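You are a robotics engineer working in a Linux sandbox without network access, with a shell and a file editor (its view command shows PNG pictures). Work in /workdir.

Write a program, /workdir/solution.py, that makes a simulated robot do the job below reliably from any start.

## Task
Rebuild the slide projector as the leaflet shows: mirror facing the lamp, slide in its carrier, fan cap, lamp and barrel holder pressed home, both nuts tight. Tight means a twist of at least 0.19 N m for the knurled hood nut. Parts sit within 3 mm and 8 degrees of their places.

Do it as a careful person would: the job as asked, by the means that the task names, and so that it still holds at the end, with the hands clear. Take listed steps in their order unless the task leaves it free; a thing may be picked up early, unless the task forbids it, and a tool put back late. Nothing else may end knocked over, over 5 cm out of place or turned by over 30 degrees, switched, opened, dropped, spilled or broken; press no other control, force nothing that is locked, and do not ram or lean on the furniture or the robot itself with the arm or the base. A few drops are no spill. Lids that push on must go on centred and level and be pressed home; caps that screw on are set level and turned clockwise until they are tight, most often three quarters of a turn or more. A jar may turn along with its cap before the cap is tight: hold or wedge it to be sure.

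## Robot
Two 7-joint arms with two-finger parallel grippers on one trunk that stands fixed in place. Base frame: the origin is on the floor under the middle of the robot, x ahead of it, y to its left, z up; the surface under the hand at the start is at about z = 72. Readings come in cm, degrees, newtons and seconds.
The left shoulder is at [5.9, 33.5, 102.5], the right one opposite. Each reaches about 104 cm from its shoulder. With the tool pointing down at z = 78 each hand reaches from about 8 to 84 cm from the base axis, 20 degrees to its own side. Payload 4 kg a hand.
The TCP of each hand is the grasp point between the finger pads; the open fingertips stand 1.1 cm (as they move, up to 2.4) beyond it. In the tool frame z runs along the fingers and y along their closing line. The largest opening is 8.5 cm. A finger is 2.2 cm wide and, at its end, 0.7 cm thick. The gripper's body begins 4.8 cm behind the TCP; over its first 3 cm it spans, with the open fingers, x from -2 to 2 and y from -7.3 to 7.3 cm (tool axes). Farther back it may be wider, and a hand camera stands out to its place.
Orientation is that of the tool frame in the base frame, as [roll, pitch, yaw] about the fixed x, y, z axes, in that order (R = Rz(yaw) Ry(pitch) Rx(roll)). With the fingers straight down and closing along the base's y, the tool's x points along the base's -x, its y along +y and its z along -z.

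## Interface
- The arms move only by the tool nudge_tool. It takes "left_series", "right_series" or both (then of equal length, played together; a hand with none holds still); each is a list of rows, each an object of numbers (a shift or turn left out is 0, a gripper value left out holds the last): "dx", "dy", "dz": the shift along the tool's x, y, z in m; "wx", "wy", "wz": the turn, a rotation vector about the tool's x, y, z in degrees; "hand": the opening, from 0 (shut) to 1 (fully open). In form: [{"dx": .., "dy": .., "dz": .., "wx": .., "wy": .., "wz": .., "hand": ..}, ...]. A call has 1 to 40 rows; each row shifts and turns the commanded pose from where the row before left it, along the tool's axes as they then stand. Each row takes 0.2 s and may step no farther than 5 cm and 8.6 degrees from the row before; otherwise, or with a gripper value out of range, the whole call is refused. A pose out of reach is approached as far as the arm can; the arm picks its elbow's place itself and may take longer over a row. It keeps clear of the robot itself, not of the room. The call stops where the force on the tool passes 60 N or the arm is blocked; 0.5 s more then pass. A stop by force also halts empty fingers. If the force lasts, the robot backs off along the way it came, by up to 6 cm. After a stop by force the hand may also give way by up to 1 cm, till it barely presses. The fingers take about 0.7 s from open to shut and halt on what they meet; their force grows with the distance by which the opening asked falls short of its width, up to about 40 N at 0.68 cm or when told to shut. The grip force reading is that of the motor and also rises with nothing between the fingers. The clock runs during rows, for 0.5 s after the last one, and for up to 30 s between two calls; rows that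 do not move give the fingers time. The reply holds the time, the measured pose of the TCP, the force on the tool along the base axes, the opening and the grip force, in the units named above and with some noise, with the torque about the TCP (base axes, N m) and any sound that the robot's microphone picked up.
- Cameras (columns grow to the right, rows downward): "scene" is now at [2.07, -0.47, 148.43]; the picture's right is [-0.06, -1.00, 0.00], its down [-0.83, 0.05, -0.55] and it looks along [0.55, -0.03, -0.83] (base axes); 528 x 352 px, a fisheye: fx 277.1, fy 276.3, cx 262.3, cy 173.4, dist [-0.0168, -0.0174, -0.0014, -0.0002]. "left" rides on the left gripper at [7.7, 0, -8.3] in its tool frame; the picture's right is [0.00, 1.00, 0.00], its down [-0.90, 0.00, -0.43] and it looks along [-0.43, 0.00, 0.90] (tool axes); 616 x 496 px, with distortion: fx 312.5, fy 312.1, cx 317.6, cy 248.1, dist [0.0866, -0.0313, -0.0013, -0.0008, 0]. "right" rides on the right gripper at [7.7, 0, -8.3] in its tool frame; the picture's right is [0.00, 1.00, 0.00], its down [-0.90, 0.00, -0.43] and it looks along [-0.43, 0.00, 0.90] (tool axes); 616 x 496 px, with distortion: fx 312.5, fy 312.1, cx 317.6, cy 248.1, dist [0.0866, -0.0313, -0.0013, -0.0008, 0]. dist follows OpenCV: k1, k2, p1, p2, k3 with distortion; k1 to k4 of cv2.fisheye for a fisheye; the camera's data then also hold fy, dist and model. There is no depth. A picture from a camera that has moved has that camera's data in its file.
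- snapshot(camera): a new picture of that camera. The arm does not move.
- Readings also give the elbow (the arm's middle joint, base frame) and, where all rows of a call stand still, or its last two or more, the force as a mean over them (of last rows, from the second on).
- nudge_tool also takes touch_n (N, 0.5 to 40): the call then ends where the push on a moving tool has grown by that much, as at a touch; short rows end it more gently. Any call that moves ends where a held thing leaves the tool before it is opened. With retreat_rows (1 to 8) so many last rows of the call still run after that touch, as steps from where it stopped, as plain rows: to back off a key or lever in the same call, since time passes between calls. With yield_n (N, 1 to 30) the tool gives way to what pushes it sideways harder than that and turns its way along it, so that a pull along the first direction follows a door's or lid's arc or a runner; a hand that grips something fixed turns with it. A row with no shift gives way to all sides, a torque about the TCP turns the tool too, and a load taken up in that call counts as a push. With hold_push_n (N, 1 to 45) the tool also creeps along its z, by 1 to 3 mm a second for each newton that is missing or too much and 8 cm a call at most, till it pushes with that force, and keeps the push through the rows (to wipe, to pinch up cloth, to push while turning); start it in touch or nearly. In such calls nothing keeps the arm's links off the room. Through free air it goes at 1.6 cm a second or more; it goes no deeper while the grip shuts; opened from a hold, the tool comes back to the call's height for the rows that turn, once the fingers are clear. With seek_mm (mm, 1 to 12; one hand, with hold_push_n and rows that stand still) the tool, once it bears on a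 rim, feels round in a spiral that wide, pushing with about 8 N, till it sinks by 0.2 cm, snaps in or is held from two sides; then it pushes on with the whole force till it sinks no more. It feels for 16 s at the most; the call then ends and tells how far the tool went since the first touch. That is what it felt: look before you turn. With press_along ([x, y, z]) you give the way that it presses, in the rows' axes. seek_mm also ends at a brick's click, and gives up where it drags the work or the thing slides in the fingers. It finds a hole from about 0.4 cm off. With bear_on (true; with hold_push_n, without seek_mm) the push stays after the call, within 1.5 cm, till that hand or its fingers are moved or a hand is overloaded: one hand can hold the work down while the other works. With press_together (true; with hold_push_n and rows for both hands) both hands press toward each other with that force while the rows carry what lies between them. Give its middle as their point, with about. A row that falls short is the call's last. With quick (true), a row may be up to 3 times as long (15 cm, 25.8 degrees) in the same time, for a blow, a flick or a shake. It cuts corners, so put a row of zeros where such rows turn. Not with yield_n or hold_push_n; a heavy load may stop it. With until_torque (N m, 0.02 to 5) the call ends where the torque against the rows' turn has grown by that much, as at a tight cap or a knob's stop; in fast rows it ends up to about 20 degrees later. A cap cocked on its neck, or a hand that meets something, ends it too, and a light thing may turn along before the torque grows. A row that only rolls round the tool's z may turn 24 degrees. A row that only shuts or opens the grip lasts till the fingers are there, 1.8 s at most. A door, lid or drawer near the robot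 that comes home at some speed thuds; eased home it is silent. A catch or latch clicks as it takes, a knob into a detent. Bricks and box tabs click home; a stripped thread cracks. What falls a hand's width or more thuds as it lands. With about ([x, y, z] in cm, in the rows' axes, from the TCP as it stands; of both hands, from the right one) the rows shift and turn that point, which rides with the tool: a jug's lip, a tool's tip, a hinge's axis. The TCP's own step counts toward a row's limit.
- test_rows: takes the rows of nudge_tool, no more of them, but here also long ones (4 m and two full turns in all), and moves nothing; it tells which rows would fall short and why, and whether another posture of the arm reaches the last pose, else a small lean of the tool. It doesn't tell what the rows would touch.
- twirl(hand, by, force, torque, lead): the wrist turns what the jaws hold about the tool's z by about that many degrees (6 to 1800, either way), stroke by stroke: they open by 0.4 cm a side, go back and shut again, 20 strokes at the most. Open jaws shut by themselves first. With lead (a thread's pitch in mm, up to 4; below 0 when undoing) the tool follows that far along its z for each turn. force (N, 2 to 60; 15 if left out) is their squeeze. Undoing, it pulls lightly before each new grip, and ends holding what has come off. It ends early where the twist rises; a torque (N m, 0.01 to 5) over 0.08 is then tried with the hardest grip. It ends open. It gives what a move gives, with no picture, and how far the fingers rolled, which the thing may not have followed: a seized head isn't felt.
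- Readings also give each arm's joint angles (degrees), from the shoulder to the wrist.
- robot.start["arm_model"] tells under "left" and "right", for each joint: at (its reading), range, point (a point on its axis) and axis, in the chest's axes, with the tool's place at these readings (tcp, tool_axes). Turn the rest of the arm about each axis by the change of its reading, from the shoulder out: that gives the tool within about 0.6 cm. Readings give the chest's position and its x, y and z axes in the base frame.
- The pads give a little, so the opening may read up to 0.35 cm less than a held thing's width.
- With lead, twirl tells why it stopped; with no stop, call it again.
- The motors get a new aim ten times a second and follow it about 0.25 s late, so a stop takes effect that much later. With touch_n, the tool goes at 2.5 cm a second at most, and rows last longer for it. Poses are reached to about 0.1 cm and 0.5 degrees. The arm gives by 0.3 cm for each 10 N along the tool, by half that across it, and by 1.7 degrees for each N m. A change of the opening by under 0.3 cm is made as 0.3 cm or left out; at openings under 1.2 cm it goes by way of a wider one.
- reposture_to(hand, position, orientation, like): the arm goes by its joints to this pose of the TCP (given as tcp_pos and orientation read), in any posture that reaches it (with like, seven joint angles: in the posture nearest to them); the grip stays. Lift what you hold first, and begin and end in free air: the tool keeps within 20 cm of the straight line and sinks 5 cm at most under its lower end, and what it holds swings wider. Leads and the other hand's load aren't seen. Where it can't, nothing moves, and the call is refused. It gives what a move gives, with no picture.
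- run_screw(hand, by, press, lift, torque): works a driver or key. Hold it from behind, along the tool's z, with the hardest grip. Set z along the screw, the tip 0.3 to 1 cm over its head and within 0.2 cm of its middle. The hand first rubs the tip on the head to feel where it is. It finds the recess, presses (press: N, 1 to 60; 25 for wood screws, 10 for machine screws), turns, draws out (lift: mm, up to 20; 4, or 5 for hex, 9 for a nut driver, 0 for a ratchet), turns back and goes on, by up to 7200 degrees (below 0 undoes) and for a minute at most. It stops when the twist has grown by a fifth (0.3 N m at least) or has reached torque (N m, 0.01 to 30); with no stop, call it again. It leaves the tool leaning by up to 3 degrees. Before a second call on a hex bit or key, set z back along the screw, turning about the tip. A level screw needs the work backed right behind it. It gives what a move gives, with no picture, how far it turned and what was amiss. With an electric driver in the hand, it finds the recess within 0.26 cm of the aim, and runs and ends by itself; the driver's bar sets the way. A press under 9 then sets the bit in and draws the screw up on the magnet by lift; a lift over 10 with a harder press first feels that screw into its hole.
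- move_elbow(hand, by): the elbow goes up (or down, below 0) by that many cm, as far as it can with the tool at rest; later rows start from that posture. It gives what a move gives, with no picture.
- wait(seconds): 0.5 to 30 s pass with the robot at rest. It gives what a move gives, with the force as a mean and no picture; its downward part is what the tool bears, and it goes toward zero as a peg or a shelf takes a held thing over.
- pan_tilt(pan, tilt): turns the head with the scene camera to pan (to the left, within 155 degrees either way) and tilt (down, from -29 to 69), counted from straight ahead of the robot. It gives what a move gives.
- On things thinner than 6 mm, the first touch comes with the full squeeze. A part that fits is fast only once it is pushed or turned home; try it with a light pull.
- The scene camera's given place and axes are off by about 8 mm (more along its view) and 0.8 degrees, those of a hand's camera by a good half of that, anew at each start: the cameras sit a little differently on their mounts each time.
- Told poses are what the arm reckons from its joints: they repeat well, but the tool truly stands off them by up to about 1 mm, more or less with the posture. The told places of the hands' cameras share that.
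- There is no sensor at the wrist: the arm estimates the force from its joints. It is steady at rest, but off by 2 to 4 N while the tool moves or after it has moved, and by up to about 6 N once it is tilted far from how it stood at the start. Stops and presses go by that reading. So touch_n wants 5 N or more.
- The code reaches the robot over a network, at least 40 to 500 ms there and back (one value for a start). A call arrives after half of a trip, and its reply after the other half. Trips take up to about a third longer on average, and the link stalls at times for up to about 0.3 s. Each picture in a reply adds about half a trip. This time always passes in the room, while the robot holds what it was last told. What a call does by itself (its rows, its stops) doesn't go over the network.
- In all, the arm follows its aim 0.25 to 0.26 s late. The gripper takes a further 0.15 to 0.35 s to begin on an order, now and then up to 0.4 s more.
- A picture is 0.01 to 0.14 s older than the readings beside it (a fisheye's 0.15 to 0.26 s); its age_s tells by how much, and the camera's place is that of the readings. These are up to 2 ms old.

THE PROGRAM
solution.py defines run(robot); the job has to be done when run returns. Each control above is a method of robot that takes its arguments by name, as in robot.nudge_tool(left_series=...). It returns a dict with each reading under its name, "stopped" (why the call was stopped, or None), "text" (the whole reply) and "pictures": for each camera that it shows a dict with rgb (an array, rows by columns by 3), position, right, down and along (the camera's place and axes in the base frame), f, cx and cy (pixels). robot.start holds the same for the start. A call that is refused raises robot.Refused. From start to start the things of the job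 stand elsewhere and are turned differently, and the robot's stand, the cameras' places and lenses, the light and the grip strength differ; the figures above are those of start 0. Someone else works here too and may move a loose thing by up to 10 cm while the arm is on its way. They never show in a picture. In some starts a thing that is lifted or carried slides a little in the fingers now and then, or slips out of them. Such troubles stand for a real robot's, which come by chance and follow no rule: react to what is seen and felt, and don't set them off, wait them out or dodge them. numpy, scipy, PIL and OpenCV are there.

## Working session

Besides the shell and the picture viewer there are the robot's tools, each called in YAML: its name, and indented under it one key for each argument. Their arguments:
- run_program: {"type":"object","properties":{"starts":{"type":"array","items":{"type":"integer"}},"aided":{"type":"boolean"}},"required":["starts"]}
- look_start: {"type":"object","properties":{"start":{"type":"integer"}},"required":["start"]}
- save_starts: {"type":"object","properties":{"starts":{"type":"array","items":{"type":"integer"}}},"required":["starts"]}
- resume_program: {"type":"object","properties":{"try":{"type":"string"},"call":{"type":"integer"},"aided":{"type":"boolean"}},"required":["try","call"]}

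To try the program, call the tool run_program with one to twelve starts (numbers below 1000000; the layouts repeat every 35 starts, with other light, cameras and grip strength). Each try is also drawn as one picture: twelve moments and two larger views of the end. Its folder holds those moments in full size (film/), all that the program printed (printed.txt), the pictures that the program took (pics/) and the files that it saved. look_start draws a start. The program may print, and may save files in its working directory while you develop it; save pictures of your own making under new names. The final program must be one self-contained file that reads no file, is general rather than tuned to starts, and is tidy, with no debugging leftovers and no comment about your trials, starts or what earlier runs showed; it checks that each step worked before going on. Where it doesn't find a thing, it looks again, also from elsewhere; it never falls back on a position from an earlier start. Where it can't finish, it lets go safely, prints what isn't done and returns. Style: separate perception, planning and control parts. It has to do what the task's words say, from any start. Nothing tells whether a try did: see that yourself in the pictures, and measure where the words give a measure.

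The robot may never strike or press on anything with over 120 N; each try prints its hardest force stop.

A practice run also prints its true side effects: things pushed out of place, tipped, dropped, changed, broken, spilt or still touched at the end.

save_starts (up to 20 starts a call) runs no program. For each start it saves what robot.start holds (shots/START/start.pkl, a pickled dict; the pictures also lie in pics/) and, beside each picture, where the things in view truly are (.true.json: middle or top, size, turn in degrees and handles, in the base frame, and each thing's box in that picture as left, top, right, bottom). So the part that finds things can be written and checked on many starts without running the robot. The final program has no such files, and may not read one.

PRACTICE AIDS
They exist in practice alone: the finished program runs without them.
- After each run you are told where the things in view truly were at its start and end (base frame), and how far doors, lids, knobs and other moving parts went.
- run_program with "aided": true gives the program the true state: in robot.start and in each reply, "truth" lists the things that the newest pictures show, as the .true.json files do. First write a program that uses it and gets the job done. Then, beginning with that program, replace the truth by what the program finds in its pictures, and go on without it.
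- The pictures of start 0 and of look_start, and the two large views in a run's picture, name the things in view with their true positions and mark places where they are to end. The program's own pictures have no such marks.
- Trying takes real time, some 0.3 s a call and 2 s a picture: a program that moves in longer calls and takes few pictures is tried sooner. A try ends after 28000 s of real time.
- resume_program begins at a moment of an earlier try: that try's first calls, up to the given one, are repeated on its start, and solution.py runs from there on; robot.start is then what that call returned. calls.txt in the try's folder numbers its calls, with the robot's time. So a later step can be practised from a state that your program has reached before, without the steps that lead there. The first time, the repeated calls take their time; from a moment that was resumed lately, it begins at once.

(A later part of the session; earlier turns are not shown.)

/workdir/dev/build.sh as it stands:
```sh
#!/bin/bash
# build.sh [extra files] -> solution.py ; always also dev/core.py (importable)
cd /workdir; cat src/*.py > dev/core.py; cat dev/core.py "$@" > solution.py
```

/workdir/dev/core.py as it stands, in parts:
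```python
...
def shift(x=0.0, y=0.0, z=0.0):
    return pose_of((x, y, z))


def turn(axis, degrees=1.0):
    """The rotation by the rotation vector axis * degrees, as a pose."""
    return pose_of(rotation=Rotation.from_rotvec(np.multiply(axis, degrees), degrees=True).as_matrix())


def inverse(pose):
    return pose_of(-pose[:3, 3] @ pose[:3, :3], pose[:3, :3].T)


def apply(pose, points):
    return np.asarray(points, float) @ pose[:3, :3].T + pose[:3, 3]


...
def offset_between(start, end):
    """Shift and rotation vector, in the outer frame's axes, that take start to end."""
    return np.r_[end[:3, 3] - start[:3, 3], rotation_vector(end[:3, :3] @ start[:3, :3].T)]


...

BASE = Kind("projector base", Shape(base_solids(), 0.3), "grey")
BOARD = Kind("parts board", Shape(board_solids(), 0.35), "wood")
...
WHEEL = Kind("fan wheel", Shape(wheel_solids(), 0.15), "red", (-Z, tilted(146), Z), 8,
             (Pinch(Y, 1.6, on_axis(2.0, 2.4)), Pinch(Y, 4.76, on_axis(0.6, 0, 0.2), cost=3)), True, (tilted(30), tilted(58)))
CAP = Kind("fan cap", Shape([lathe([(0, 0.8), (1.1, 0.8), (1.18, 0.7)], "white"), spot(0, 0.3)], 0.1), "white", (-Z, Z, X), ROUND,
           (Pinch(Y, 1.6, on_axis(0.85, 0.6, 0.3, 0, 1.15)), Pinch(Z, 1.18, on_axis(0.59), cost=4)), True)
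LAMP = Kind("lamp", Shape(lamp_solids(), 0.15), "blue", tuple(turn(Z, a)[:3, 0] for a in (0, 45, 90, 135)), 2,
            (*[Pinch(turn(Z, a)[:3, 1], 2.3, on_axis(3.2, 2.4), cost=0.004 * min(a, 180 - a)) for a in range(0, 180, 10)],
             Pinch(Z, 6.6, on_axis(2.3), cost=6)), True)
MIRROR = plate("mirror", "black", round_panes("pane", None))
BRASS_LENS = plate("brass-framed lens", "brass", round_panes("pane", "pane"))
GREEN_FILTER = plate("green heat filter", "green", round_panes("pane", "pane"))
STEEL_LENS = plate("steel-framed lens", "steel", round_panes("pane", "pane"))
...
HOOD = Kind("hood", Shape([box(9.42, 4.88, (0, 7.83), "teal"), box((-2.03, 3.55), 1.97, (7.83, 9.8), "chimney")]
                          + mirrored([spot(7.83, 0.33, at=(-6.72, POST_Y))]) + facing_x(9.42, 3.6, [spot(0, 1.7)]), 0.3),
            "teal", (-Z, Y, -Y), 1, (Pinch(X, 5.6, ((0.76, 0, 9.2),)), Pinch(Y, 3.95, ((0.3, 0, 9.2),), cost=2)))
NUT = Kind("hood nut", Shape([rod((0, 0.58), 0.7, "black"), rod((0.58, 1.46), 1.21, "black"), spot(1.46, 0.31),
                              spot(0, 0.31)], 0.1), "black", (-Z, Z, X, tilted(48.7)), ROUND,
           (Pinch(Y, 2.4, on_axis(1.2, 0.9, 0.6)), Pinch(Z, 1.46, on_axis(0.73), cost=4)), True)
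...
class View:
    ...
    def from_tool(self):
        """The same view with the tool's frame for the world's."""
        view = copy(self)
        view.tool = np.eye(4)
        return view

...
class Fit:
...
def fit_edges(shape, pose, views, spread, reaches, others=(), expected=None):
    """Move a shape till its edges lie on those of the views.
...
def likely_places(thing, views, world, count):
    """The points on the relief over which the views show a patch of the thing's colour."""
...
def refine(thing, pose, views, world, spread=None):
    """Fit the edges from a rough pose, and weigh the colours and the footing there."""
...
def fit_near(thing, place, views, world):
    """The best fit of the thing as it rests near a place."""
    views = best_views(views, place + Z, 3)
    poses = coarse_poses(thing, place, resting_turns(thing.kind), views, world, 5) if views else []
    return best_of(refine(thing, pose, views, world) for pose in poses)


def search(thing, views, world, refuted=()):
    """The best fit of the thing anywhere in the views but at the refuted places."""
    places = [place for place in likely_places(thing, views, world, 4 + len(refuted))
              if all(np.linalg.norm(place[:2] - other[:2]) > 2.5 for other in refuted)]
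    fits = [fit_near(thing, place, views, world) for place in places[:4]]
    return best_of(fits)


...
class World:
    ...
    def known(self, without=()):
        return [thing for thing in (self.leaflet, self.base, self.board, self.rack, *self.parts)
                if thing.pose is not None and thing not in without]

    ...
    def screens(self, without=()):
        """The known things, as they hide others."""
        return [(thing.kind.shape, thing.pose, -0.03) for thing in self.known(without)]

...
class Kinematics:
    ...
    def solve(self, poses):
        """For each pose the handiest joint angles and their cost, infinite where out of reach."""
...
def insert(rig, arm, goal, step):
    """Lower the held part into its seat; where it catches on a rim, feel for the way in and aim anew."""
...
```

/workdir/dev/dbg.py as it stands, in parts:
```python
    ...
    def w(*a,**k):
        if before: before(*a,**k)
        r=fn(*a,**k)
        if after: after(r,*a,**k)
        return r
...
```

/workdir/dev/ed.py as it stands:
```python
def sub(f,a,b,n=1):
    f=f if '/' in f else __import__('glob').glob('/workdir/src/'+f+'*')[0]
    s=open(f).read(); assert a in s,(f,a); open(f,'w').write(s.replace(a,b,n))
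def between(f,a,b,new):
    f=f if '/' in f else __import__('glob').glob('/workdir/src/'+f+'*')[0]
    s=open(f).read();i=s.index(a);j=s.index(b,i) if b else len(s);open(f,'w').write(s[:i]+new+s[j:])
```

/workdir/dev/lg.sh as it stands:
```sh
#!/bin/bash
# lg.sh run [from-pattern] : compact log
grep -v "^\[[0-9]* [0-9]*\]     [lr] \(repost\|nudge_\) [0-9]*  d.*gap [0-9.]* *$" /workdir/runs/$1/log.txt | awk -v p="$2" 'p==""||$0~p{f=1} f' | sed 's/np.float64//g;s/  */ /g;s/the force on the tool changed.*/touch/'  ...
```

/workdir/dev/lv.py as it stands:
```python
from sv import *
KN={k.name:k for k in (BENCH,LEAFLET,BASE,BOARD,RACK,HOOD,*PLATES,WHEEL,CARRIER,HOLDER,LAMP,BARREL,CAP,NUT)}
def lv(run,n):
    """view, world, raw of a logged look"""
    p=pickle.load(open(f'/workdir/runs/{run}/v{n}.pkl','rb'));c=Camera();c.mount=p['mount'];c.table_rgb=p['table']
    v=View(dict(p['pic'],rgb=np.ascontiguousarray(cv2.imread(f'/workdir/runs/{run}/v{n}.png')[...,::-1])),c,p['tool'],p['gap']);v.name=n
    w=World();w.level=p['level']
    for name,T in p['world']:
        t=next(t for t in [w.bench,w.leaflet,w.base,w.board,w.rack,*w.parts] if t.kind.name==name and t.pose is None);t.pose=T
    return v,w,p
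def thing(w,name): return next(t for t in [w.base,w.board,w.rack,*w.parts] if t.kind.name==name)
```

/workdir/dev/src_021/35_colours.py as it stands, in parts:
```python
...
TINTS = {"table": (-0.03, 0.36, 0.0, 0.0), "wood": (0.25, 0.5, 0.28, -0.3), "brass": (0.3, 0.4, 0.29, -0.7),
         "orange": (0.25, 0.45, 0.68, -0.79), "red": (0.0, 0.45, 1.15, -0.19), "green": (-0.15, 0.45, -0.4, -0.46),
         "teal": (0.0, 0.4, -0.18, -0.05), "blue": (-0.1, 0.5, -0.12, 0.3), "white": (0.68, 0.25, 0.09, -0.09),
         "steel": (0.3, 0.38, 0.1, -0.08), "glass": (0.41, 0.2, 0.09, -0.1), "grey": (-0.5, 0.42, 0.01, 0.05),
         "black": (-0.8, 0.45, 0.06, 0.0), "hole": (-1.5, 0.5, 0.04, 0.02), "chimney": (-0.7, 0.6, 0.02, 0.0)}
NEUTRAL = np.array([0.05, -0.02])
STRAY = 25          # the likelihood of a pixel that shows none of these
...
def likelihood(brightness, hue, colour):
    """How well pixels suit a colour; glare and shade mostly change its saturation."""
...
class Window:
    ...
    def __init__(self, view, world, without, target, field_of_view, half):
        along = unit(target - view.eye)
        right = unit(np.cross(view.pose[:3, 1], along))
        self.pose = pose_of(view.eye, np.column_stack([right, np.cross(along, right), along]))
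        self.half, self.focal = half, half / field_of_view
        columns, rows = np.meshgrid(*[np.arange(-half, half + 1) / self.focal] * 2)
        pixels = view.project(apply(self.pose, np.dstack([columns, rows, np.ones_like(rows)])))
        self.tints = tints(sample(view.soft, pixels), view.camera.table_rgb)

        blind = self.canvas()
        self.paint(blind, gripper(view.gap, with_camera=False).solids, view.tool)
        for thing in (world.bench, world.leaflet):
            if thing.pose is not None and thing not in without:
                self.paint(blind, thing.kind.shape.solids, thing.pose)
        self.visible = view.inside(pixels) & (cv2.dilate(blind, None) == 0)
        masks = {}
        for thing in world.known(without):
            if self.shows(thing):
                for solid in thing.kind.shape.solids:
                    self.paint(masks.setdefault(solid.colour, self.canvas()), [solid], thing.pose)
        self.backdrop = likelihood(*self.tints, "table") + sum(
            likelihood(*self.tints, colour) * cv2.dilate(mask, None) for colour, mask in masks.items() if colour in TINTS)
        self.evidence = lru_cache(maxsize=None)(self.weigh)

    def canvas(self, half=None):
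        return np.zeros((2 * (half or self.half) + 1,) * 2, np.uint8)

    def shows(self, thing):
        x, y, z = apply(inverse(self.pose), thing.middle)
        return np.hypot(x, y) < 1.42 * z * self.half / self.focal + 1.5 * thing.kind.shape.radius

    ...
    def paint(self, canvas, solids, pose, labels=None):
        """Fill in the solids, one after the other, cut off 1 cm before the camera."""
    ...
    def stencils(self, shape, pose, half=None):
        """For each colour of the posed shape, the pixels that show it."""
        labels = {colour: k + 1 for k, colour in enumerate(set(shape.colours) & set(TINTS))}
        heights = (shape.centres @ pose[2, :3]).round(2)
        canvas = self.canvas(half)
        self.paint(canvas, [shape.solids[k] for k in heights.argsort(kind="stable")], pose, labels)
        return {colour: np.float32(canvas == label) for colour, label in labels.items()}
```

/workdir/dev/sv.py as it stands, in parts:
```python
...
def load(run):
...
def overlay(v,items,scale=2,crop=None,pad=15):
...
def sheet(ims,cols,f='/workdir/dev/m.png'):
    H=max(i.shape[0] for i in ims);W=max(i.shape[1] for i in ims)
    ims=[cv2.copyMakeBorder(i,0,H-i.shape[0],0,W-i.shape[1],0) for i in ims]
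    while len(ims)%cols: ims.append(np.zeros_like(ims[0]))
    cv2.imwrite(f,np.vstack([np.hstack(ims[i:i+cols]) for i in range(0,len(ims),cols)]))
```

View /workdir/dev/m.png

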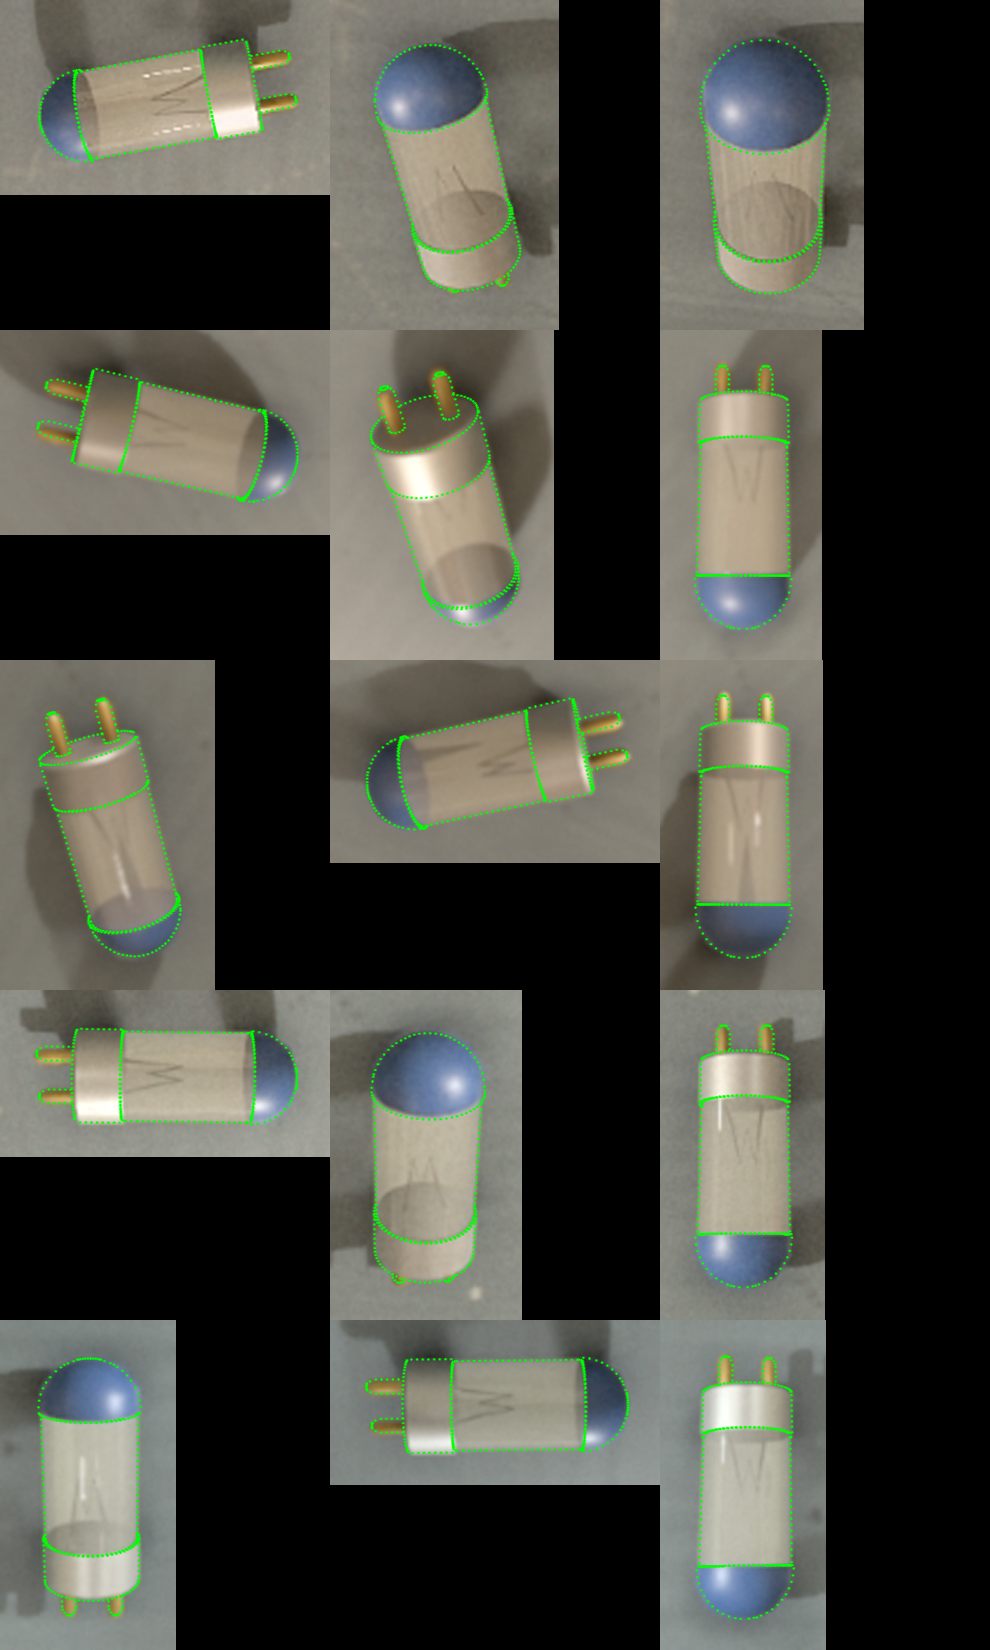

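```bash
cd /workdir; ls runs/022_start4 | grep -v "^v[0-9]\|^state"; python3 - <<'E'
import pickle,glob,re
d='runs/022_start4'
for n in sorted(int(re.search(r'v(\d+).pkl',f)[1]) for f in glob.glob(d+'/v*.pkl')):
    if n<455 or n>600: continue
    p=pickle.load(open(d+'/v%d.pkl'%n,'rb'))
    print(n,p['load'],[(t['centre'],t.get('tilt')) for t in p['truth'] if 'nut' in t['name']])
E
cat dev/t2.py; dev/lg.sh 022_start4 "^.4[5-9][0-9] " 200 | head -40
```

```text
calls.txt
film
film.png
log.txt
pics
printed.txt
solution.py
458 hood nut [([62.9, 17.8, 83.6], 0), ([56.1, 17.8, 88.8], 1)]
461 hood nut [([62.9, 17.8, 83.6], 0), ([56.3, 17.7, 86.1], 2)]
472 None [([62.9, 17.8, 83.6], 0), ([58.6, 15.9, 83.6], 180)]
475 None [([62.9, 17.8, 83.6], 0), ([58.6, 15.9, 83.6], 180)]
478 None [([62.9, 17.8, 83.6], 0), ([58.6, 15.9, 83.6], 180)]
481 None [([62.9, 17.8, 83.6], 0), ([58.6, 15.9, 83.6], 180)]
484 None [([62.9, 17.8, 83.6], 0), ([58.6, 15.9, 83.6], 180)]
487 None [([62.9, 17.8, 83.6], 0), ([58.6, 15.9, 83.6], 180)]
491 None [([62.9, 17.8, 83.6], 0), ([58.6, 15.9, 83.6], 180)]
494 None [([62.9, 17.8, 83.6], 0), ([58.6, 15.9, 83.6], 180)]
497 None [([62.9, 17.8, 83.6], 0), ([58.6, 15.9, 83.6], 180)]
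500 None [([62.9, 17.8, 83.6], 0), ([58.6, 15.9, 83.6], 180)]
503 None [([62.9, 17.8, 83.6], 0), ([58.6, 15.9, 83.6], 180)]
507 None [([62.9, 17.8, 83.6], 0), ([58.6, 15.9, 83.6], 180)]
510 None [([62.9, 17.8, 83.6], 0), ([58.6, 15.9, 83.6], 180)]
515 None [([62.9, 17.8, 83.6], 0), ([58.6, 15.9, 83.6], 180)]
518 None [([62.9, 17.8, 83.6], 0), ([58.6, 15.9, 83.6], 180)]
521 None [([62.9, 17.8, 83.6], 0), ([58.6, 15.9, 83.6], 180)]
524 None [([62.9, 17.8, 83.6], 0), ([58.6, 15.9, 83.6], 180)]
527 None [([62.9, 17.8, 83.6], 0), ([58.6, 15.9, 83.6], 180)]
530 None [([62.9, 17.8, 83.6], 0), ([58.6, 15.9, 83.6], 180)]
533 None [([62.9, 17.8, 83.6], 0), ([58.6, 15.9, 83.6], 180)]
537 None [([62.9, 17.8, 83.6], 0), ([58.6, 15.9, 83.6], 180)]
540 None [([62.9, 17.8, 83.6], 0), ([58.6, 15.9, 83.6], 180)]
543 None [([62.9, 17.8, 83.6], 0), ([58.6, 15.9, 83.6], 180)]
546 None [([62.9, 17.8, 83.6], 0), ([58.6, 15.9, 83.6], 180)]
549 None [([62.9, 17.8, 83.6], 0), ([58.6, 15.9, 83.6], 180)]
552 None [([62.9, 17.8, 83.6], 0), ([58.6, 15.9, 83.6], 180)]
555 None [([62.9, 17.8, 83.6], 0), ([58.6, 15.9, 83.6], 180)]
559 None [([62.9, 17.8, 83.6], 0), ([58.6, 15.9, 83.6], 180)]
563 None [([62.9, 17.8, 83.6], 0), ([58.6, 15.9, 83.6], 180)]
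566 None [([62.9, 17.8, 83.6], 0), ([58.6, 15.9, 83.6], 180)]
569 None [([62.9, 17.8, 83.6], 0), ([58.6, 15.9, 83.6], 180)]
572 None [([62.9, 17.8, 83.6], 0), ([58.6, 15.9, 83.6], 180)]
576 None [([62.9, 17.8, 83.6], 0), ([58.6, 15.9, 83.6], 180)]
579 None [([62.9, 17.8, 83.6], 0), ([58.6, 15.9, 83.6], 180)]
582 None [([62.9, 17.8, 83.6], 0), ([58.6, 15.9, 83.6], 180)]
585 None [([62.9, 17.8, 83.6], 0), ([58.6, 15.9, 83.6], 180)]
588 None [([62.9, 17.8, 83.6], 0), ([58.6, 15.9, 83.6], 180)]
593 None [([62.9, 17.8, 83.6], 0), ([58.6, 15.9, 83.6], 180)]
596 None [([62.9, 17.8, 83.6], 0), ([58.6, 15.9, 83.6], 180)]
599 None [([62.9, 17.8, 83.6], 0), ([58.6, 15.9, 83.6], 180)]
from lv import *
import re,collections,sys
N={'lamp':'projector lamp','mirror':'lamp mirror','slide':'colour slide','hood':'lamp hood','hood nut':'knurled hood nut'}
R=collections.defaultdict(list)
for d in sorted(glob.glob('/workdir/runs/%s*'%sys.argv[1])):
    run=d.split('/')[-1]
    for l in open(d+'/log.txt'):
        m=re.search(r'hand v(\d+) sup ([\d.]+).*true-fit \[(.*)\]',l)
        if not m: continue
        p=pickle.load(open(f'{d}/v{m[1]}.pkl','rb'));e=np.array(m[3].split(),float)
        k=KN[p['load']];c=apply(p['tool']@p['hold'],k.shape.middle);eye=(p['tool']@p['mount'])[:3,3]
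        r=unit(c-eye);R[k.name].append((run[9:],e@r,np.linalg.norm(c-eye),np.linalg.norm(e-(e@r)*r)))
for k,L in R.items():
    by=collections.defaultdict(list)
    for r,a,dd,lat in L: by[r].append(a)
    print('%-18s'%k,'dist %.1f'%np.mean([x[2] for x in L]),'lat %.2f'%np.median([x[3] for x in L]),' '.join('%s:%+.2f'%(r,np.median(a)) for r,a in by.items()))
[450 1015] l nudge_ 5 {'touch_n': 7} d [ 0.03 -0.06 -1.16] miss [ 0.04 -0. 0. -0.07 -0.21 0.09] F [ 1.3 1.9 -0.1] gap 3.57 
[454 1019] hand v454 sup 0.77 seen 264 col 0.43 ft 1.0 m 0.58 [-0.14 -0.01 0.14 0.08 -1. 0.24] true-fit [ 0.06 -0.04 0.14]
[454 1019] - insert
[458 1025] hand v458 sup 0.80 seen 257 col 0.40 ft 1.0 m 0.58 [-0.11 0.01 -0.04 0.04 -0.84 0.12] true-fit [ 0.05 -0.05 0.24]
[458 1025] base sup 0.70 seen 45 col 0.00 ft 1.0 m 0.15 [ 0.09 -0.05 -0.01 -0. 0. -0.04]
[459 1027] l nudge_ 2 {'touch_n': 12} d [ 0.11 -0.08 -2.85] miss [-0.02 0. -0.02 0.12 0.05 0.17] F [0. 2.8 0.5] gap 2.31 
[461 1028] hand v461 sup 0.78 seen 256 col 0.39 ft 1.0 m 0.57 [-0.01 -0. 0. -0.05 -0.27 0.38] true-fit [ 0.09 -0.07 0.34]
[461 1028] base sup 0.69 seen 45 col 0.00 ft 1.0 m 0.15 [ 0. -0. -0. -0. -0. -0.]
[463 1031] l nudge_ 8 {'touch_n': 7} d [-0.03 -0.01 -0.89] miss [-0.03 0.02 0.99 0.22 0.3 -0.21] F [1.1 1.7 0.5] gap 2.31 touch
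[464 1053] l twirl 0 {'by': 1080, 'force': 15, 'torque': 0.28, 'lead': 1.0} d [ 0.02 -0.08 -0.29] miss None F [0.8 1.1 0.1] gap 0.0 the grip shut on nothing fingers rolled=190.0 strokes=2
[464 1053] TEXT ['fingers rolled: 190.0', 'strokes: 2', 'stopped: the grip shut on nothing']
[465 1055] l twirl 0 {'by': 60, 'force': 15, 'torque': 0.45, 'lead': 1.0} d [0. 0. 0.] miss None F [0.8 1.2 0.2] gap 0.0 the jaws are shut, and hold nothing fingers rolled=0.0 strokes=0
[465 1055] TEXT ['fingers rolled: 0.0', 'strokes: 0', 'stopped: the jaws are shut, and hold nothing']
[466 1056] part in base frame [ -10.97 -3.38 11.25 -0.26 0.33 -130.19]
[466 1056] - let_go
[468 1059] == hood nut real 733
[475 1069] refine [472, 475] sup 0.20 seen 496 col -0.93 ft 1.0 m 0.00 [ 0.39 0.32 0.55 16.48 -5.68 -0.66]
[475 1069] near sup 0.00 seen 0 col 0.00 ft 1.0 m 0.00 None
[475 1069] near sup 0.00 seen 0 col 0.00 ft 1.0 m 0.00 None
[475 1069] near sup 0.00 seen 0 col 0.00 ft 1.0 m 0.00 None
[475 1069] near sup 0.00 seen 0 col 0.16 ft 1.0 m 0.00 [67.84 8.44 72.48 0. 48.7 0. ]
[475 1069] search hood nut sup 0.00 seen 0 col 0.00 ft 1.0 m 0.00 None
[500 1103] search hood nut sup 0.44 seen 297 col 0.65 ft 1.0 m 0.39 [ 59.69 -36.04 72.75 -67.07 67.14 70.57]
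[507 1121] refine [503, 507] sup 0.35 seen 411 col 0.67 ft 0.9 m 0.32 [ 0.1 0.01 -0.11 3.45 -0.26 0.15]
[507 1121] near sup 0.36 seen 426 col 0.67 ft 0.9 m 0.33 [ 59.79 -36.03 72.64 -64.69 64.43 72.19]
[507 1121] near sup 0.36 seen 426 col 0.67 ft 0.9 m 0.33 [ 59.79 -36.03 72.65 -64.6 64.48 72.21]
[507 1121] near sup 0.27 seen 451 col 0.04 ft 0.8 m 0.11 [ 62.28 -27.86 72.96 -178.88 0.26 -13.07]
[507 1121] search hood nut sup 0.36 seen 426 col 0.67 ft 0.9 m 0.33 [ 59.79 -36.03 72.65 -64.6 64.48 72.21]
[515 1136] refine [510, 515] sup 0.32 seen 379 col 0.31 ft 1.0 m 0.22 [-0.01 0.2 -0.11 10.34 0.22 -0.12]
[515 1136] near sup 0.21 seen 516 col 0.38 ft 1.0 m 0.16 [ 59.76 -35.37 73.33 -171.65 -0.12 8.2 ]
[515 1136] near sup 0.30 seen 396 col -0.01 ft 0.9 m 0.11 [ 62.39 -28.01 73.12 -164.01 -0.12 -3.04]
[515 1136] near sup 0.00 seen 0 col 0.00 ft 1.0 m 0.00 None
[515 1136] near sup 0.00 seen 0 col 0.00 ft 1.0 m 0.00 None
[515 1136] near sup 0.00 seen 0 col 0.00 ft 1.0 m 0.00 None
[515 1136] search hood nut sup 0.30 seen 396 col -0.01 ft 0.9 m 0.11 [ 62.39 -28.01 73.12 -164.01 -0.12 -3.04]
[552 1188] search hood nut sup 0.23 seen 102 col 0.61 ft 1.0 m 0.15 [ 89.6 25.21 72.46 -53.54 31.95 110.06]
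[559 1202] refine [555, 559] sup 0.03 seen 303 col -0.16 ft 0.7 m 0.01 [-0.01 -0.32 -0.06 0.29 -0.73 0.59]
[559 1202] near sup 0.07 seen 279 col 0.04 ft 0.4 m 0.01 [ 87.71 24.58 72.11 -80.66 60.1 81.75]
[559 1202] near sup 0.12 seen 167 col 0.58 ft 1.0 m 0.09 [89.95 36.72 72. 0.26 0.1 0.07]
[559 1202] near sup 0.06 seen 388 col 0.47 ft 1.0 m 0.05 [ 99.64 28.38 73.07 -116.43 2.72 135.3 ]
```

```bash
cd /workdir; cat > /tmp/a.py <<'E'
import sys;sys.path.insert(0,'dev')
from lv import *
V=[lv('022_start4',n)[0] for n in (472,475)];w=lv('022_start4',475)[1]
for t in w.parts:
    if t.pose is not None and t.kind in (HOOD,WHEEL,CAP,LAMP,MIRROR,BRASS_LENS,GREEN_FILTER,STEEL_LENS): t.carrier=w.base
nuts=[t for t in w.parts if t.kind is NUT];print([t.middle for t in nuts]);nuts[0].carrier=w.base
nut=nuts[1];nut.pose=None
pl=likely_places(nut,V,w,4);print(pl)
T=shift(58.6,15.9,83.6+.73)@turn(X,180)
print(refine(nut,T,V,w))
print(fit_near(nut,np.array([58.6,15.9,82.85]),V,w))
sheet([overlay(v,[(NUT.shape,T)],scale=1.3) for v in V],2)
E
python3 /tmp/a.py
```

```text
[array([63.0109721 , 17.72974493, 83.53362249]), array([56.11519782, 17.79565004, 83.53489712])]
[[53.         14.         71.95772552]
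 [53.5         8.5        71.95772552]
 [58.5        16.5        82.80247498]
 [68.5         9.         71.95772552]]
Fit(pose=array([[ 0.99997814,  0.00417274,  0.00512823, 58.67357038],
       [ 0.00393926, -0.99899156,  0.04472525, 15.84423904],
       [ 0.00530968, -0.04470407, -0.99898616, 84.30822637],
       [ 0.        ,  0.        ,  0.        ,  1.        ]]), support=np.float64(0.6168355972873877), seen=np.float64(707.5535731499813), colours=np.float32(-0.19913168), footing=np.float64(0.9999999999848819))
Fit(pose=None, support=0.0, seen=0.0, colours=0.0, footing=1.0)
```

View /workdir/dev/m.png

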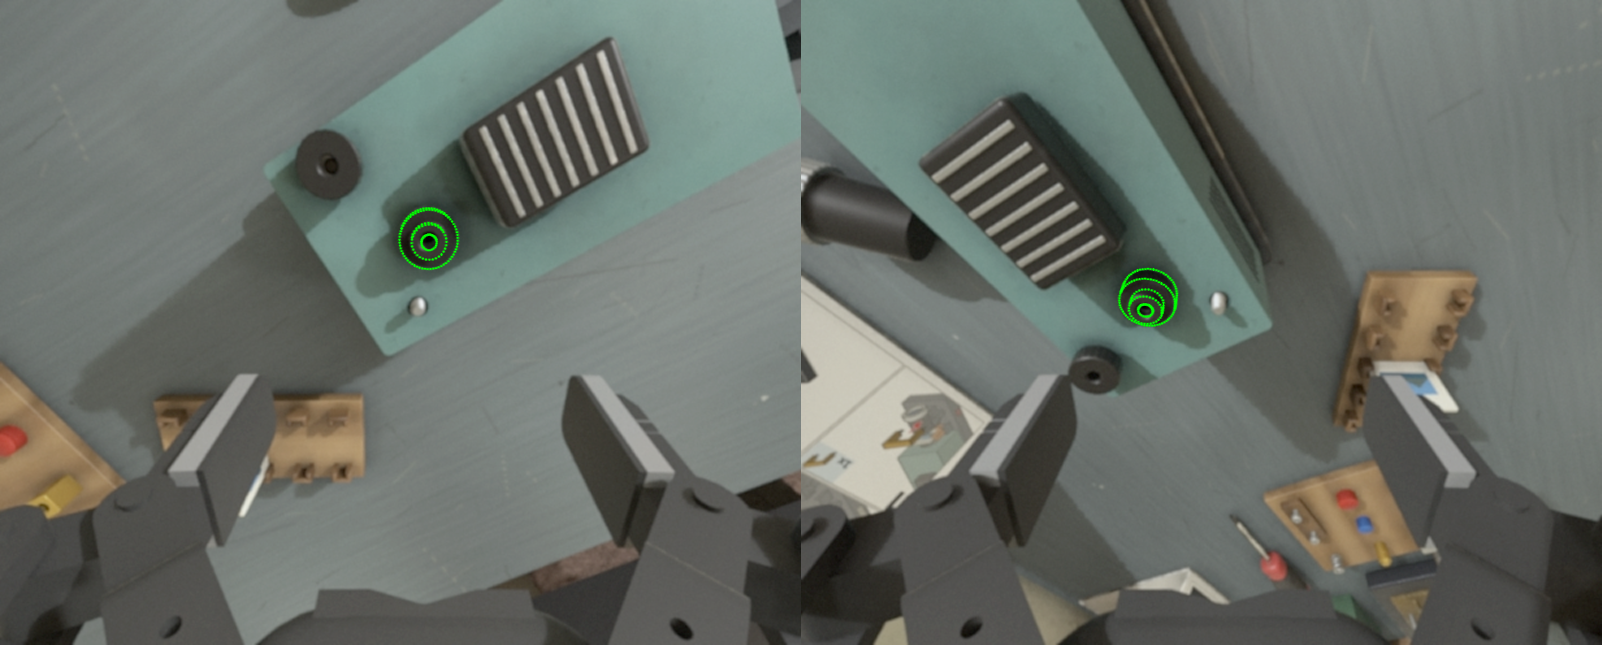

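```bash
cd /workdir; cp -r src dev/src_022; cat dev/ed.py; cat > /tmp/e.py <<'E'
from ed import *
sub('35','''NEUTRAL = np.array''','''LABELS = {colour: k + 1 for k, colour in enumerate(TINTS)}
NEUTRAL = np.array''')
between('35','''        masks = {}
''','''        self.evidence =''','''        known = self.canvas()
        solids = [(solid, thing.pose) for thing in world.known(without) if self.shows(thing) for solid in thing.kind.shape.solids]
        for solid, pose in sorted(solids, key=lambda entry: apply(entry[1], entry[0].points)[:, 2].max()):
            self.paint(known, [solid], pose, LABELS)
        self.backdrop = likelihood(*self.tints, "table") + sum(
            likelihood(*self.tints, colour) * cv2.dilate(np.uint8(known == label), None)
            for colour, label in LABELS.items() if label in known)
''')
sub('35','''        labels = {colour: k + 1 for k, colour in enumerate(set(shape.colours) & set(TINTS))}
''','')
sub('35','''pose, labels)
        return {colour: np.float32(canvas == label) for colour, label in labels.items()}''','''pose, LABELS)
        return {colour: np.float32(canvas == label) for colour, label in LABELS.items() if colour in shape.colours}''')
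E
PYTHONPATH=dev python3 /tmp/e.py; sed -n 50,75p src/35_colours.py; dev/build.sh dev/dbg.py; python3 /tmp/a.py | tail -12; cat dev/t3.py
```

```text
def sub(f,a,b,n=1):
    f=f if '/' in f else __import__('glob').glob('/workdir/src/'+f+'*')[0]
    s=open(f).read(); assert a in s,(f,a); open(f,'w').write(s.replace(a,b,n))
def between(f,a,b,new):
    f=f if '/' in f else __import__('glob').glob('/workdir/src/'+f+'*')[0]
    s=open(f).read();i=s.index(a);j=s.index(b,i) if b else len(s);open(f,'w').write(s[:i]+new+s[j:])
    def __init__(self, view, world, without, target, field_of_view, half):
        along = unit(target - view.eye)
        right = unit(np.cross(view.pose[:3, 1], along))
        self.pose = pose_of(view.eye, np.column_stack([right, np.cross(along, right), along]))
        self.half, self.focal = half, half / field_of_view
        columns, rows = np.meshgrid(*[np.arange(-half, half + 1) / self.focal] * 2)
        pixels = view.project(apply(self.pose, np.dstack([columns, rows, np.ones_like(rows)])))
        self.tints = tints(sample(view.soft, pixels), view.camera.table_rgb)

        blind = self.canvas()
        self.paint(blind, gripper(view.gap, with_camera=False).solids, view.tool)
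        for thing in (world.bench, world.leaflet):
            if thing.pose is not None and thing not in without:
                self.paint(blind, thing.kind.shape.solids, thing.pose)
        self.visible = view.inside(pixels) & (cv2.dilate(blind, None) == 0)
        known = self.canvas()
        solids = [(solid, thing.pose) for thing in world.known(without) if self.shows(thing) for solid in thing.kind.shape.solids]
        for solid, pose in sorted(solids, key=lambda entry: apply(entry[1], entry[0].points)[:, 2].max()):
            self.paint(known, [solid], pose, LABELS)
        self.backdrop = likelihood(*self.tints, "table") + sum(
            likelihood(*self.tints, colour) * cv2.dilate(np.uint8(known == label), None)
            for colour, label in LABELS.items() if label in known)
        self.evidence = lru_cache(maxsize=None)(self.weigh)

    def canvas(self, half=None):
        return np.zeros((2 * (half or self.half) + 1,) * 2, np.uint8)
[[78.5         5.5        71.95772552]
 [58.5        16.         82.80311584]
 [53.         14.         71.95772552]
 [53.5         8.5        71.95772552]]
Fit(pose=array([[ 0.99997814,  0.00417274,  0.00512823, 58.67357038],
       [ 0.00393926, -0.99899156,  0.04472525, 15.84423904],
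       [ 0.00530968, -0.04470407, -0.99898616, 84.30822637],
       [ 0.        ,  0.        ,  0.        ,  1.        ]]), support=np.float64(0.6168355972873877), seen=np.float64(707.5535731499813), colours=np.float32(0.30067855), footing=np.float64(0.9999999999848819))
Fit(pose=array([[ 0.99998486,  0.00549223, -0.00034694, 58.67730345],
       [ 0.00550245, -0.99888781,  0.04682808, 15.84261114],
       [-0.00008936, -0.04682928, -0.9989029 , 84.30931883],
       [ 0.        ,  0.        ,  0.        ,  1.        ]]), support=np.float64(0.6155517553729746), seen=np.float64(709.6019709560707), colours=np.float32(0.30152243), footing=np.float64(0.9999999999999833))
from ls import *
import core,sys
N={'lamp':'projector lamp','mirror':'lamp mirror','slide':'colour slide','hood':'lamp hood','hood nut':'knurled hood nut','parts board':'projector parts board'}
for run in sys.argv[1:]:
    ns=sorted(int(f.split('/v')[-1][:-4]) for f in glob.glob(f'/workdir/runs/{run}/v*.pkl'))
    L=[lv(run,n) for n in ns[:15]];w=L[14][1];mounts={x[2]['side']:x[2] for x in L[8:]};st=pickle.load(open(sorted(glob.glob(f'/workdir/runs/{run}/state*.pkl'),key=lambda f:int(f.split('state')[-1][:-4]))[0],'rb'))
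    V=[x[0] for x in L[:8]];truth=[t for x in L[:8] for t in x[2]['truth']]
    for x in L[:8]: x[0].camera.mount,x[0].camera.table_rgb=st['arms'][x[2]['side']=='right'][:2]
    rig=Rig.__new__(Rig);rig.world=w
    for t in (w.board,w.rack,*w.parts[1:]): t.pose=None
    out=[];t0=time.time()
    for t in (w.board,w.rack,*w.parts):
        rig.spot(t,V)
        e=None if t.pose is None else min([np.linalg.norm((t.middle-u['centre'])) for u in truth if u['name']==N.get(t.kind.name,t.kind.name)]+[99])
        out.append(t.kind.name[-5:]+(' None' if e is None else ' %.1f/%.0f'%(e,angle_between(t.pose[:3,2],Z))))
    print(run,'%.0fs'%(time.time()-t0),'; '.join(out))
```

```bash
cd /workdir; cat > dev/t5.py <<'E'
"""replay of in-hand and base fits before each insertion"""
from lv import *
import re,collections,core
N={'lamp':'projector lamp','mirror':'lamp mirror','slide':'colour slide','hood':'lamp hood','hood nut':'knurled hood nut'}
def records(prefix):
    out=[]
    for d in sorted(glob.glob('/workdir/runs/%s*'%prefix)):
        run=d.split('/')[-1];vs=[];ins=False
        for l in open(d+'/log.txt'):
            if '- grasp' in l: vs=[];ins=False
            if '- insert' in l: ins=True
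            if '- set_down' in l: ins=False
            if m:=re.search(r'hand v(\d+)',l):
                vs.append(int(m[1]))
                if ins and len(vs)==3: out.append((run,list(vs)))
    return out
def rel(p,kind,hold,base):
    t=min((np.array(t['centre']) for t in p['truth'] if t['name']==N.get(kind.name,kind.name)),key=lambda c:np.linalg.norm(c-p['tool'][:3,3]))
    c=apply(p['tool']@hold,kind.shape.middle)
    tb=[t for t in p['truth'] if t['name']=='projector base']
    B=shift(min((54.5,59.5,64.5),key=lambda x:abs(x-base[0,3])),tb[0]['centre'][1] if tb else base[1,3],72)@turn(Z,-90)
    seat=apply(inverse(B),t)
    return t-c,(t-c)-(apply(B,seat)-apply(base,seat))
def evaluate(R,hand,basefit):
    E=collections.defaultdict(list)
    for run,L in R:
        kind=KN[L[0][2]['load']];hold=hold0=L[0][2]['hold'];w=L[1][1];part=next(t for t in w.parts if t.kind is kind and t.pose is None)
        for v,_,p in L:
            f=hand(part,hold,v,w)
            if f.support>.35: hold=f.pose
        base=w.base.pose
        for V in ([L[1][0]],[L[1][0],L[2][0]]):
            for v in V: v.load=[(kind.shape,v.tool@hold,.05)]
            base=basefit(base,V,w)
        E[kind.name].append(np.r_[rel(L[2][2],kind,hold,base)])
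    return {k:np.array(v) for k,v in E.items()}
def report(name,E):
    A=np.vstack(list(E.values()));lat=lambda a:np.hypot(a[:,3],a[:,4])
    print(name,'hand lat %.3f z %.3f | rel lat rms %.3f p90 %.2f max %.2f z %.3f max %.2f'%(np.sqrt((A[:,:2]**2).sum(1).mean()),np.sqrt((A[:,2]**2).mean()),np.sqrt((lat(A)**2).mean()),np.percentile(lat(A),90),lat(A).max(),np.sqrt((A[:,5]**2).mean()),abs(A[:,5]).max()))
    print('   ',' '.join('%s %.2f/%.2f'%(k.split()[-1][:4] if 'lens' not in k else k[:5],np.sqrt((lat(a)**2).mean()),np.sqrt((a[:,5]**2).mean())) for k,a in E.items()))
def loadall(prefix): return [(run,[lv(run,n) for n in vs]) for run,vs in records(prefix)]
E
cat > /tmp/a.py <<'E'
import sys;sys.path.insert(0,'dev')
from t5 import *
R=[r for r in records('022')];print(len(R))
def bf(sp): return lambda b,V,w:fit_edges(BASE.shape,b,V,sp,(6,4,3,2,2),w.screens([w.base])).pose
def hand(s,g,k,pitch):
    def f(part,hold,view,w):
        shape=part.kind.shape;ray=apply(hold,shape.middle)-view.camera.mount[:3,3]
        ways=np.vstack([np.diag((s,0.04,s,1,pitch if shape.radius>2 else 2,1)),np.r_[g*view.tool[2,:3]*(1,0,1),0,0,0],np.r_[k*ray,0,0,0]])
        fit=fit_edges(shape,hold,[view.from_tool()],ways,(8,6,4,3,2,2))
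        m=shift(*shape.middle);off=offset_between(hold@m,fit.pose@m)
        c=ways@np.linalg.solve(ways.T@ways,off)
        fit.pose=shift(*-c[-1]*ways[-1,:3])@fit.pose
        return fit
    return f
cases={'old':(fit_in_hand,bf((0.3,0.3,0.1,0.05,0.05,0.5))),
 'none':(lambda p,h,v,w:Fit(h,1,1),lambda b,V,w:b),
 'none+base':(lambda p,h,v,w:Fit(h,1,1),bf((0.3,0.3,0.1,0.05,0.05,0.5))),
 'r.02':(hand(.07,.15,.02,4),bf((0.3,0.3,0.1,0.05,0.05,0.5))),
 'r.04':(hand(.07,.15,.04,4),bf((0.3,0.3,0.1,0.05,0.05,0.5))),
 'r.04 g0':(hand(.1,.01,.04,4),bf((0.3,0.3,0.1,0.05,0.05,0.5))),
 'r.04 tb':(hand(.07,.15,.04,4),bf((0.08,0.08,0.04,0.03,0.03,0.15))),
 'r.04 tb2':(hand(.07,.07,.04,4),bf((0.05,0.05,0.03,0.03,0.03,0.1)))}
import collections
EE=collections.defaultdict(lambda:collections.defaultdict(list))
for run,vs in R:
    L=[(run,[lv(run,n) for n in vs])]
    for name,(h,b) in cases.items():
        for k,a in evaluate(L,h,b).items(): EE[name][k].append(a[0])
for name in cases: report(name,{k:np.array(a) for k,a in EE[name].items()})
E
time python3 /tmp/a.py
```

```text
99
old hand lat 0.105 z 0.106 | rel lat rms 0.103 p90 0.16 max 0.27 z 0.091 max 0.32
    whee 0.07/0.04 cap 0.08/0.08 lamp 0.10/0.05 mirr 0.15/0.16 brass 0.13/0.18 filt 0.09/0.06 steel 0.04/0.04 hood 0.09/0.06 nut 0.14/0.11 carr 0.13/0.07 slid 0.09/0.04 lens  0.06/0.05 hold 0.09/0.07
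none hand lat 0.085 z 0.092 | rel lat rms 0.102 p90 0.16 max 0.28 z 0.094 max 0.61
    whee 0.11/0.10 cap 0.09/0.06 lamp 0.08/0.07 mirr 0.17/0.08 brass 0.09/0.05 filt 0.08/0.06 steel 0.06/0.23 hood 0.09/0.08 nut 0.12/0.07 carr 0.13/0.07 slid 0.07/0.10 lens  0.06/0.07 hold 0.10/0.07
none+base hand lat 0.085 z 0.092 | rel lat rms 0.089 p90 0.14 max 0.22 z 0.089 max 0.61
    whee 0.08/0.07 cap 0.08/0.05 lamp 0.06/0.04 mirr 0.13/0.06 brass 0.09/0.04 filt 0.08/0.06 steel 0.06/0.23 hood 0.11/0.12 nut 0.12/0.08 carr 0.07/0.06 slid 0.07/0.08 lens  0.04/0.06 hold 0.10/0.05
r.02 hand lat 0.083 z 0.086 | rel lat rms 0.084 p90 0.14 max 0.23 z 0.080 max 0.44
    whee 0.08/0.06 cap 0.07/0.04 lamp 0.07/0.04 mirr 0.12/0.13 brass 0.08/0.07 filt 0.06/0.04 steel 0.05/0.17 hood 0.10/0.10 nut 0.11/0.05 carr 0.09/0.08 slid 0.08/0.06 lens  0.05/0.04 hold 0.09/0.07
r.04 hand lat 0.082 z 0.086 | rel lat rms 0.084 p90 0.14 max 0.22 z 0.083 max 0.46
    whee 0.08/0.05 cap 0.07/0.04 lamp 0.07/0.04 mirr 0.11/0.12 brass 0.08/0.05 filt 0.06/0.05 steel 0.05/0.18 hood 0.10/0.11 nut 0.11/0.06 carr 0.08/0.09 slid 0.07/0.07 lens  0.05/0.04 hold 0.09/0.07
r.04 g0 hand lat 0.078 z 0.085 | rel lat rms 0.083 p90 0.12 max 0.21 z 0.081 max 0.54
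    whee 0.08/0.05 cap 0.07/0.04 lamp 0.06/0.04 mirr 0.09/0.09 brass 0.07/0.04 filt 0.05/0.03 steel 0.05/0.21 hood 0.10/0.11 nut 0.11/0.06 carr 0.11/0.06 slid 0.08/0.07 lens  0.06/0.04 hold 0.09/0.07
r.04 tb hand lat 0.082 z 0.086 | rel lat rms 0.082 p90 0.13 max 0.22 z 0.080 max 0.46
    whee 0.08/0.06 cap 0.07/0.04 lamp 0.07/0.04 mirr 0.11/0.12 brass 0.08/0.05 filt 0.06/0.05 steel 0.05/0.18 hood 0.10/0.06 nut 0.10/0.05 carr 0.07/0.10 slid 0.07/0.07 lens  0.05/0.04 hold 0.09/0.07
r.04 tb2 hand lat 0.079 z 0.084 | rel lat rms 0.081 p90 0.13 max 0.21 z 0.078 max 0.51
    whee 0.08/0.05 cap 0.07/0.04 lamp 0.07/0.04 mirr 0.10/0.10 brass 0.08/0.04 filt 0.05/0.03 steel 0.05/0.20 hood 0.10/0.06 nut 0.11/0.05 carr 0.08/0.09 slid 0.07/0.07 lens  0.06/0.04 hold 0.10/0.07
real	1m12.023s
user	2m13.767s
sys	0m0.395s
```

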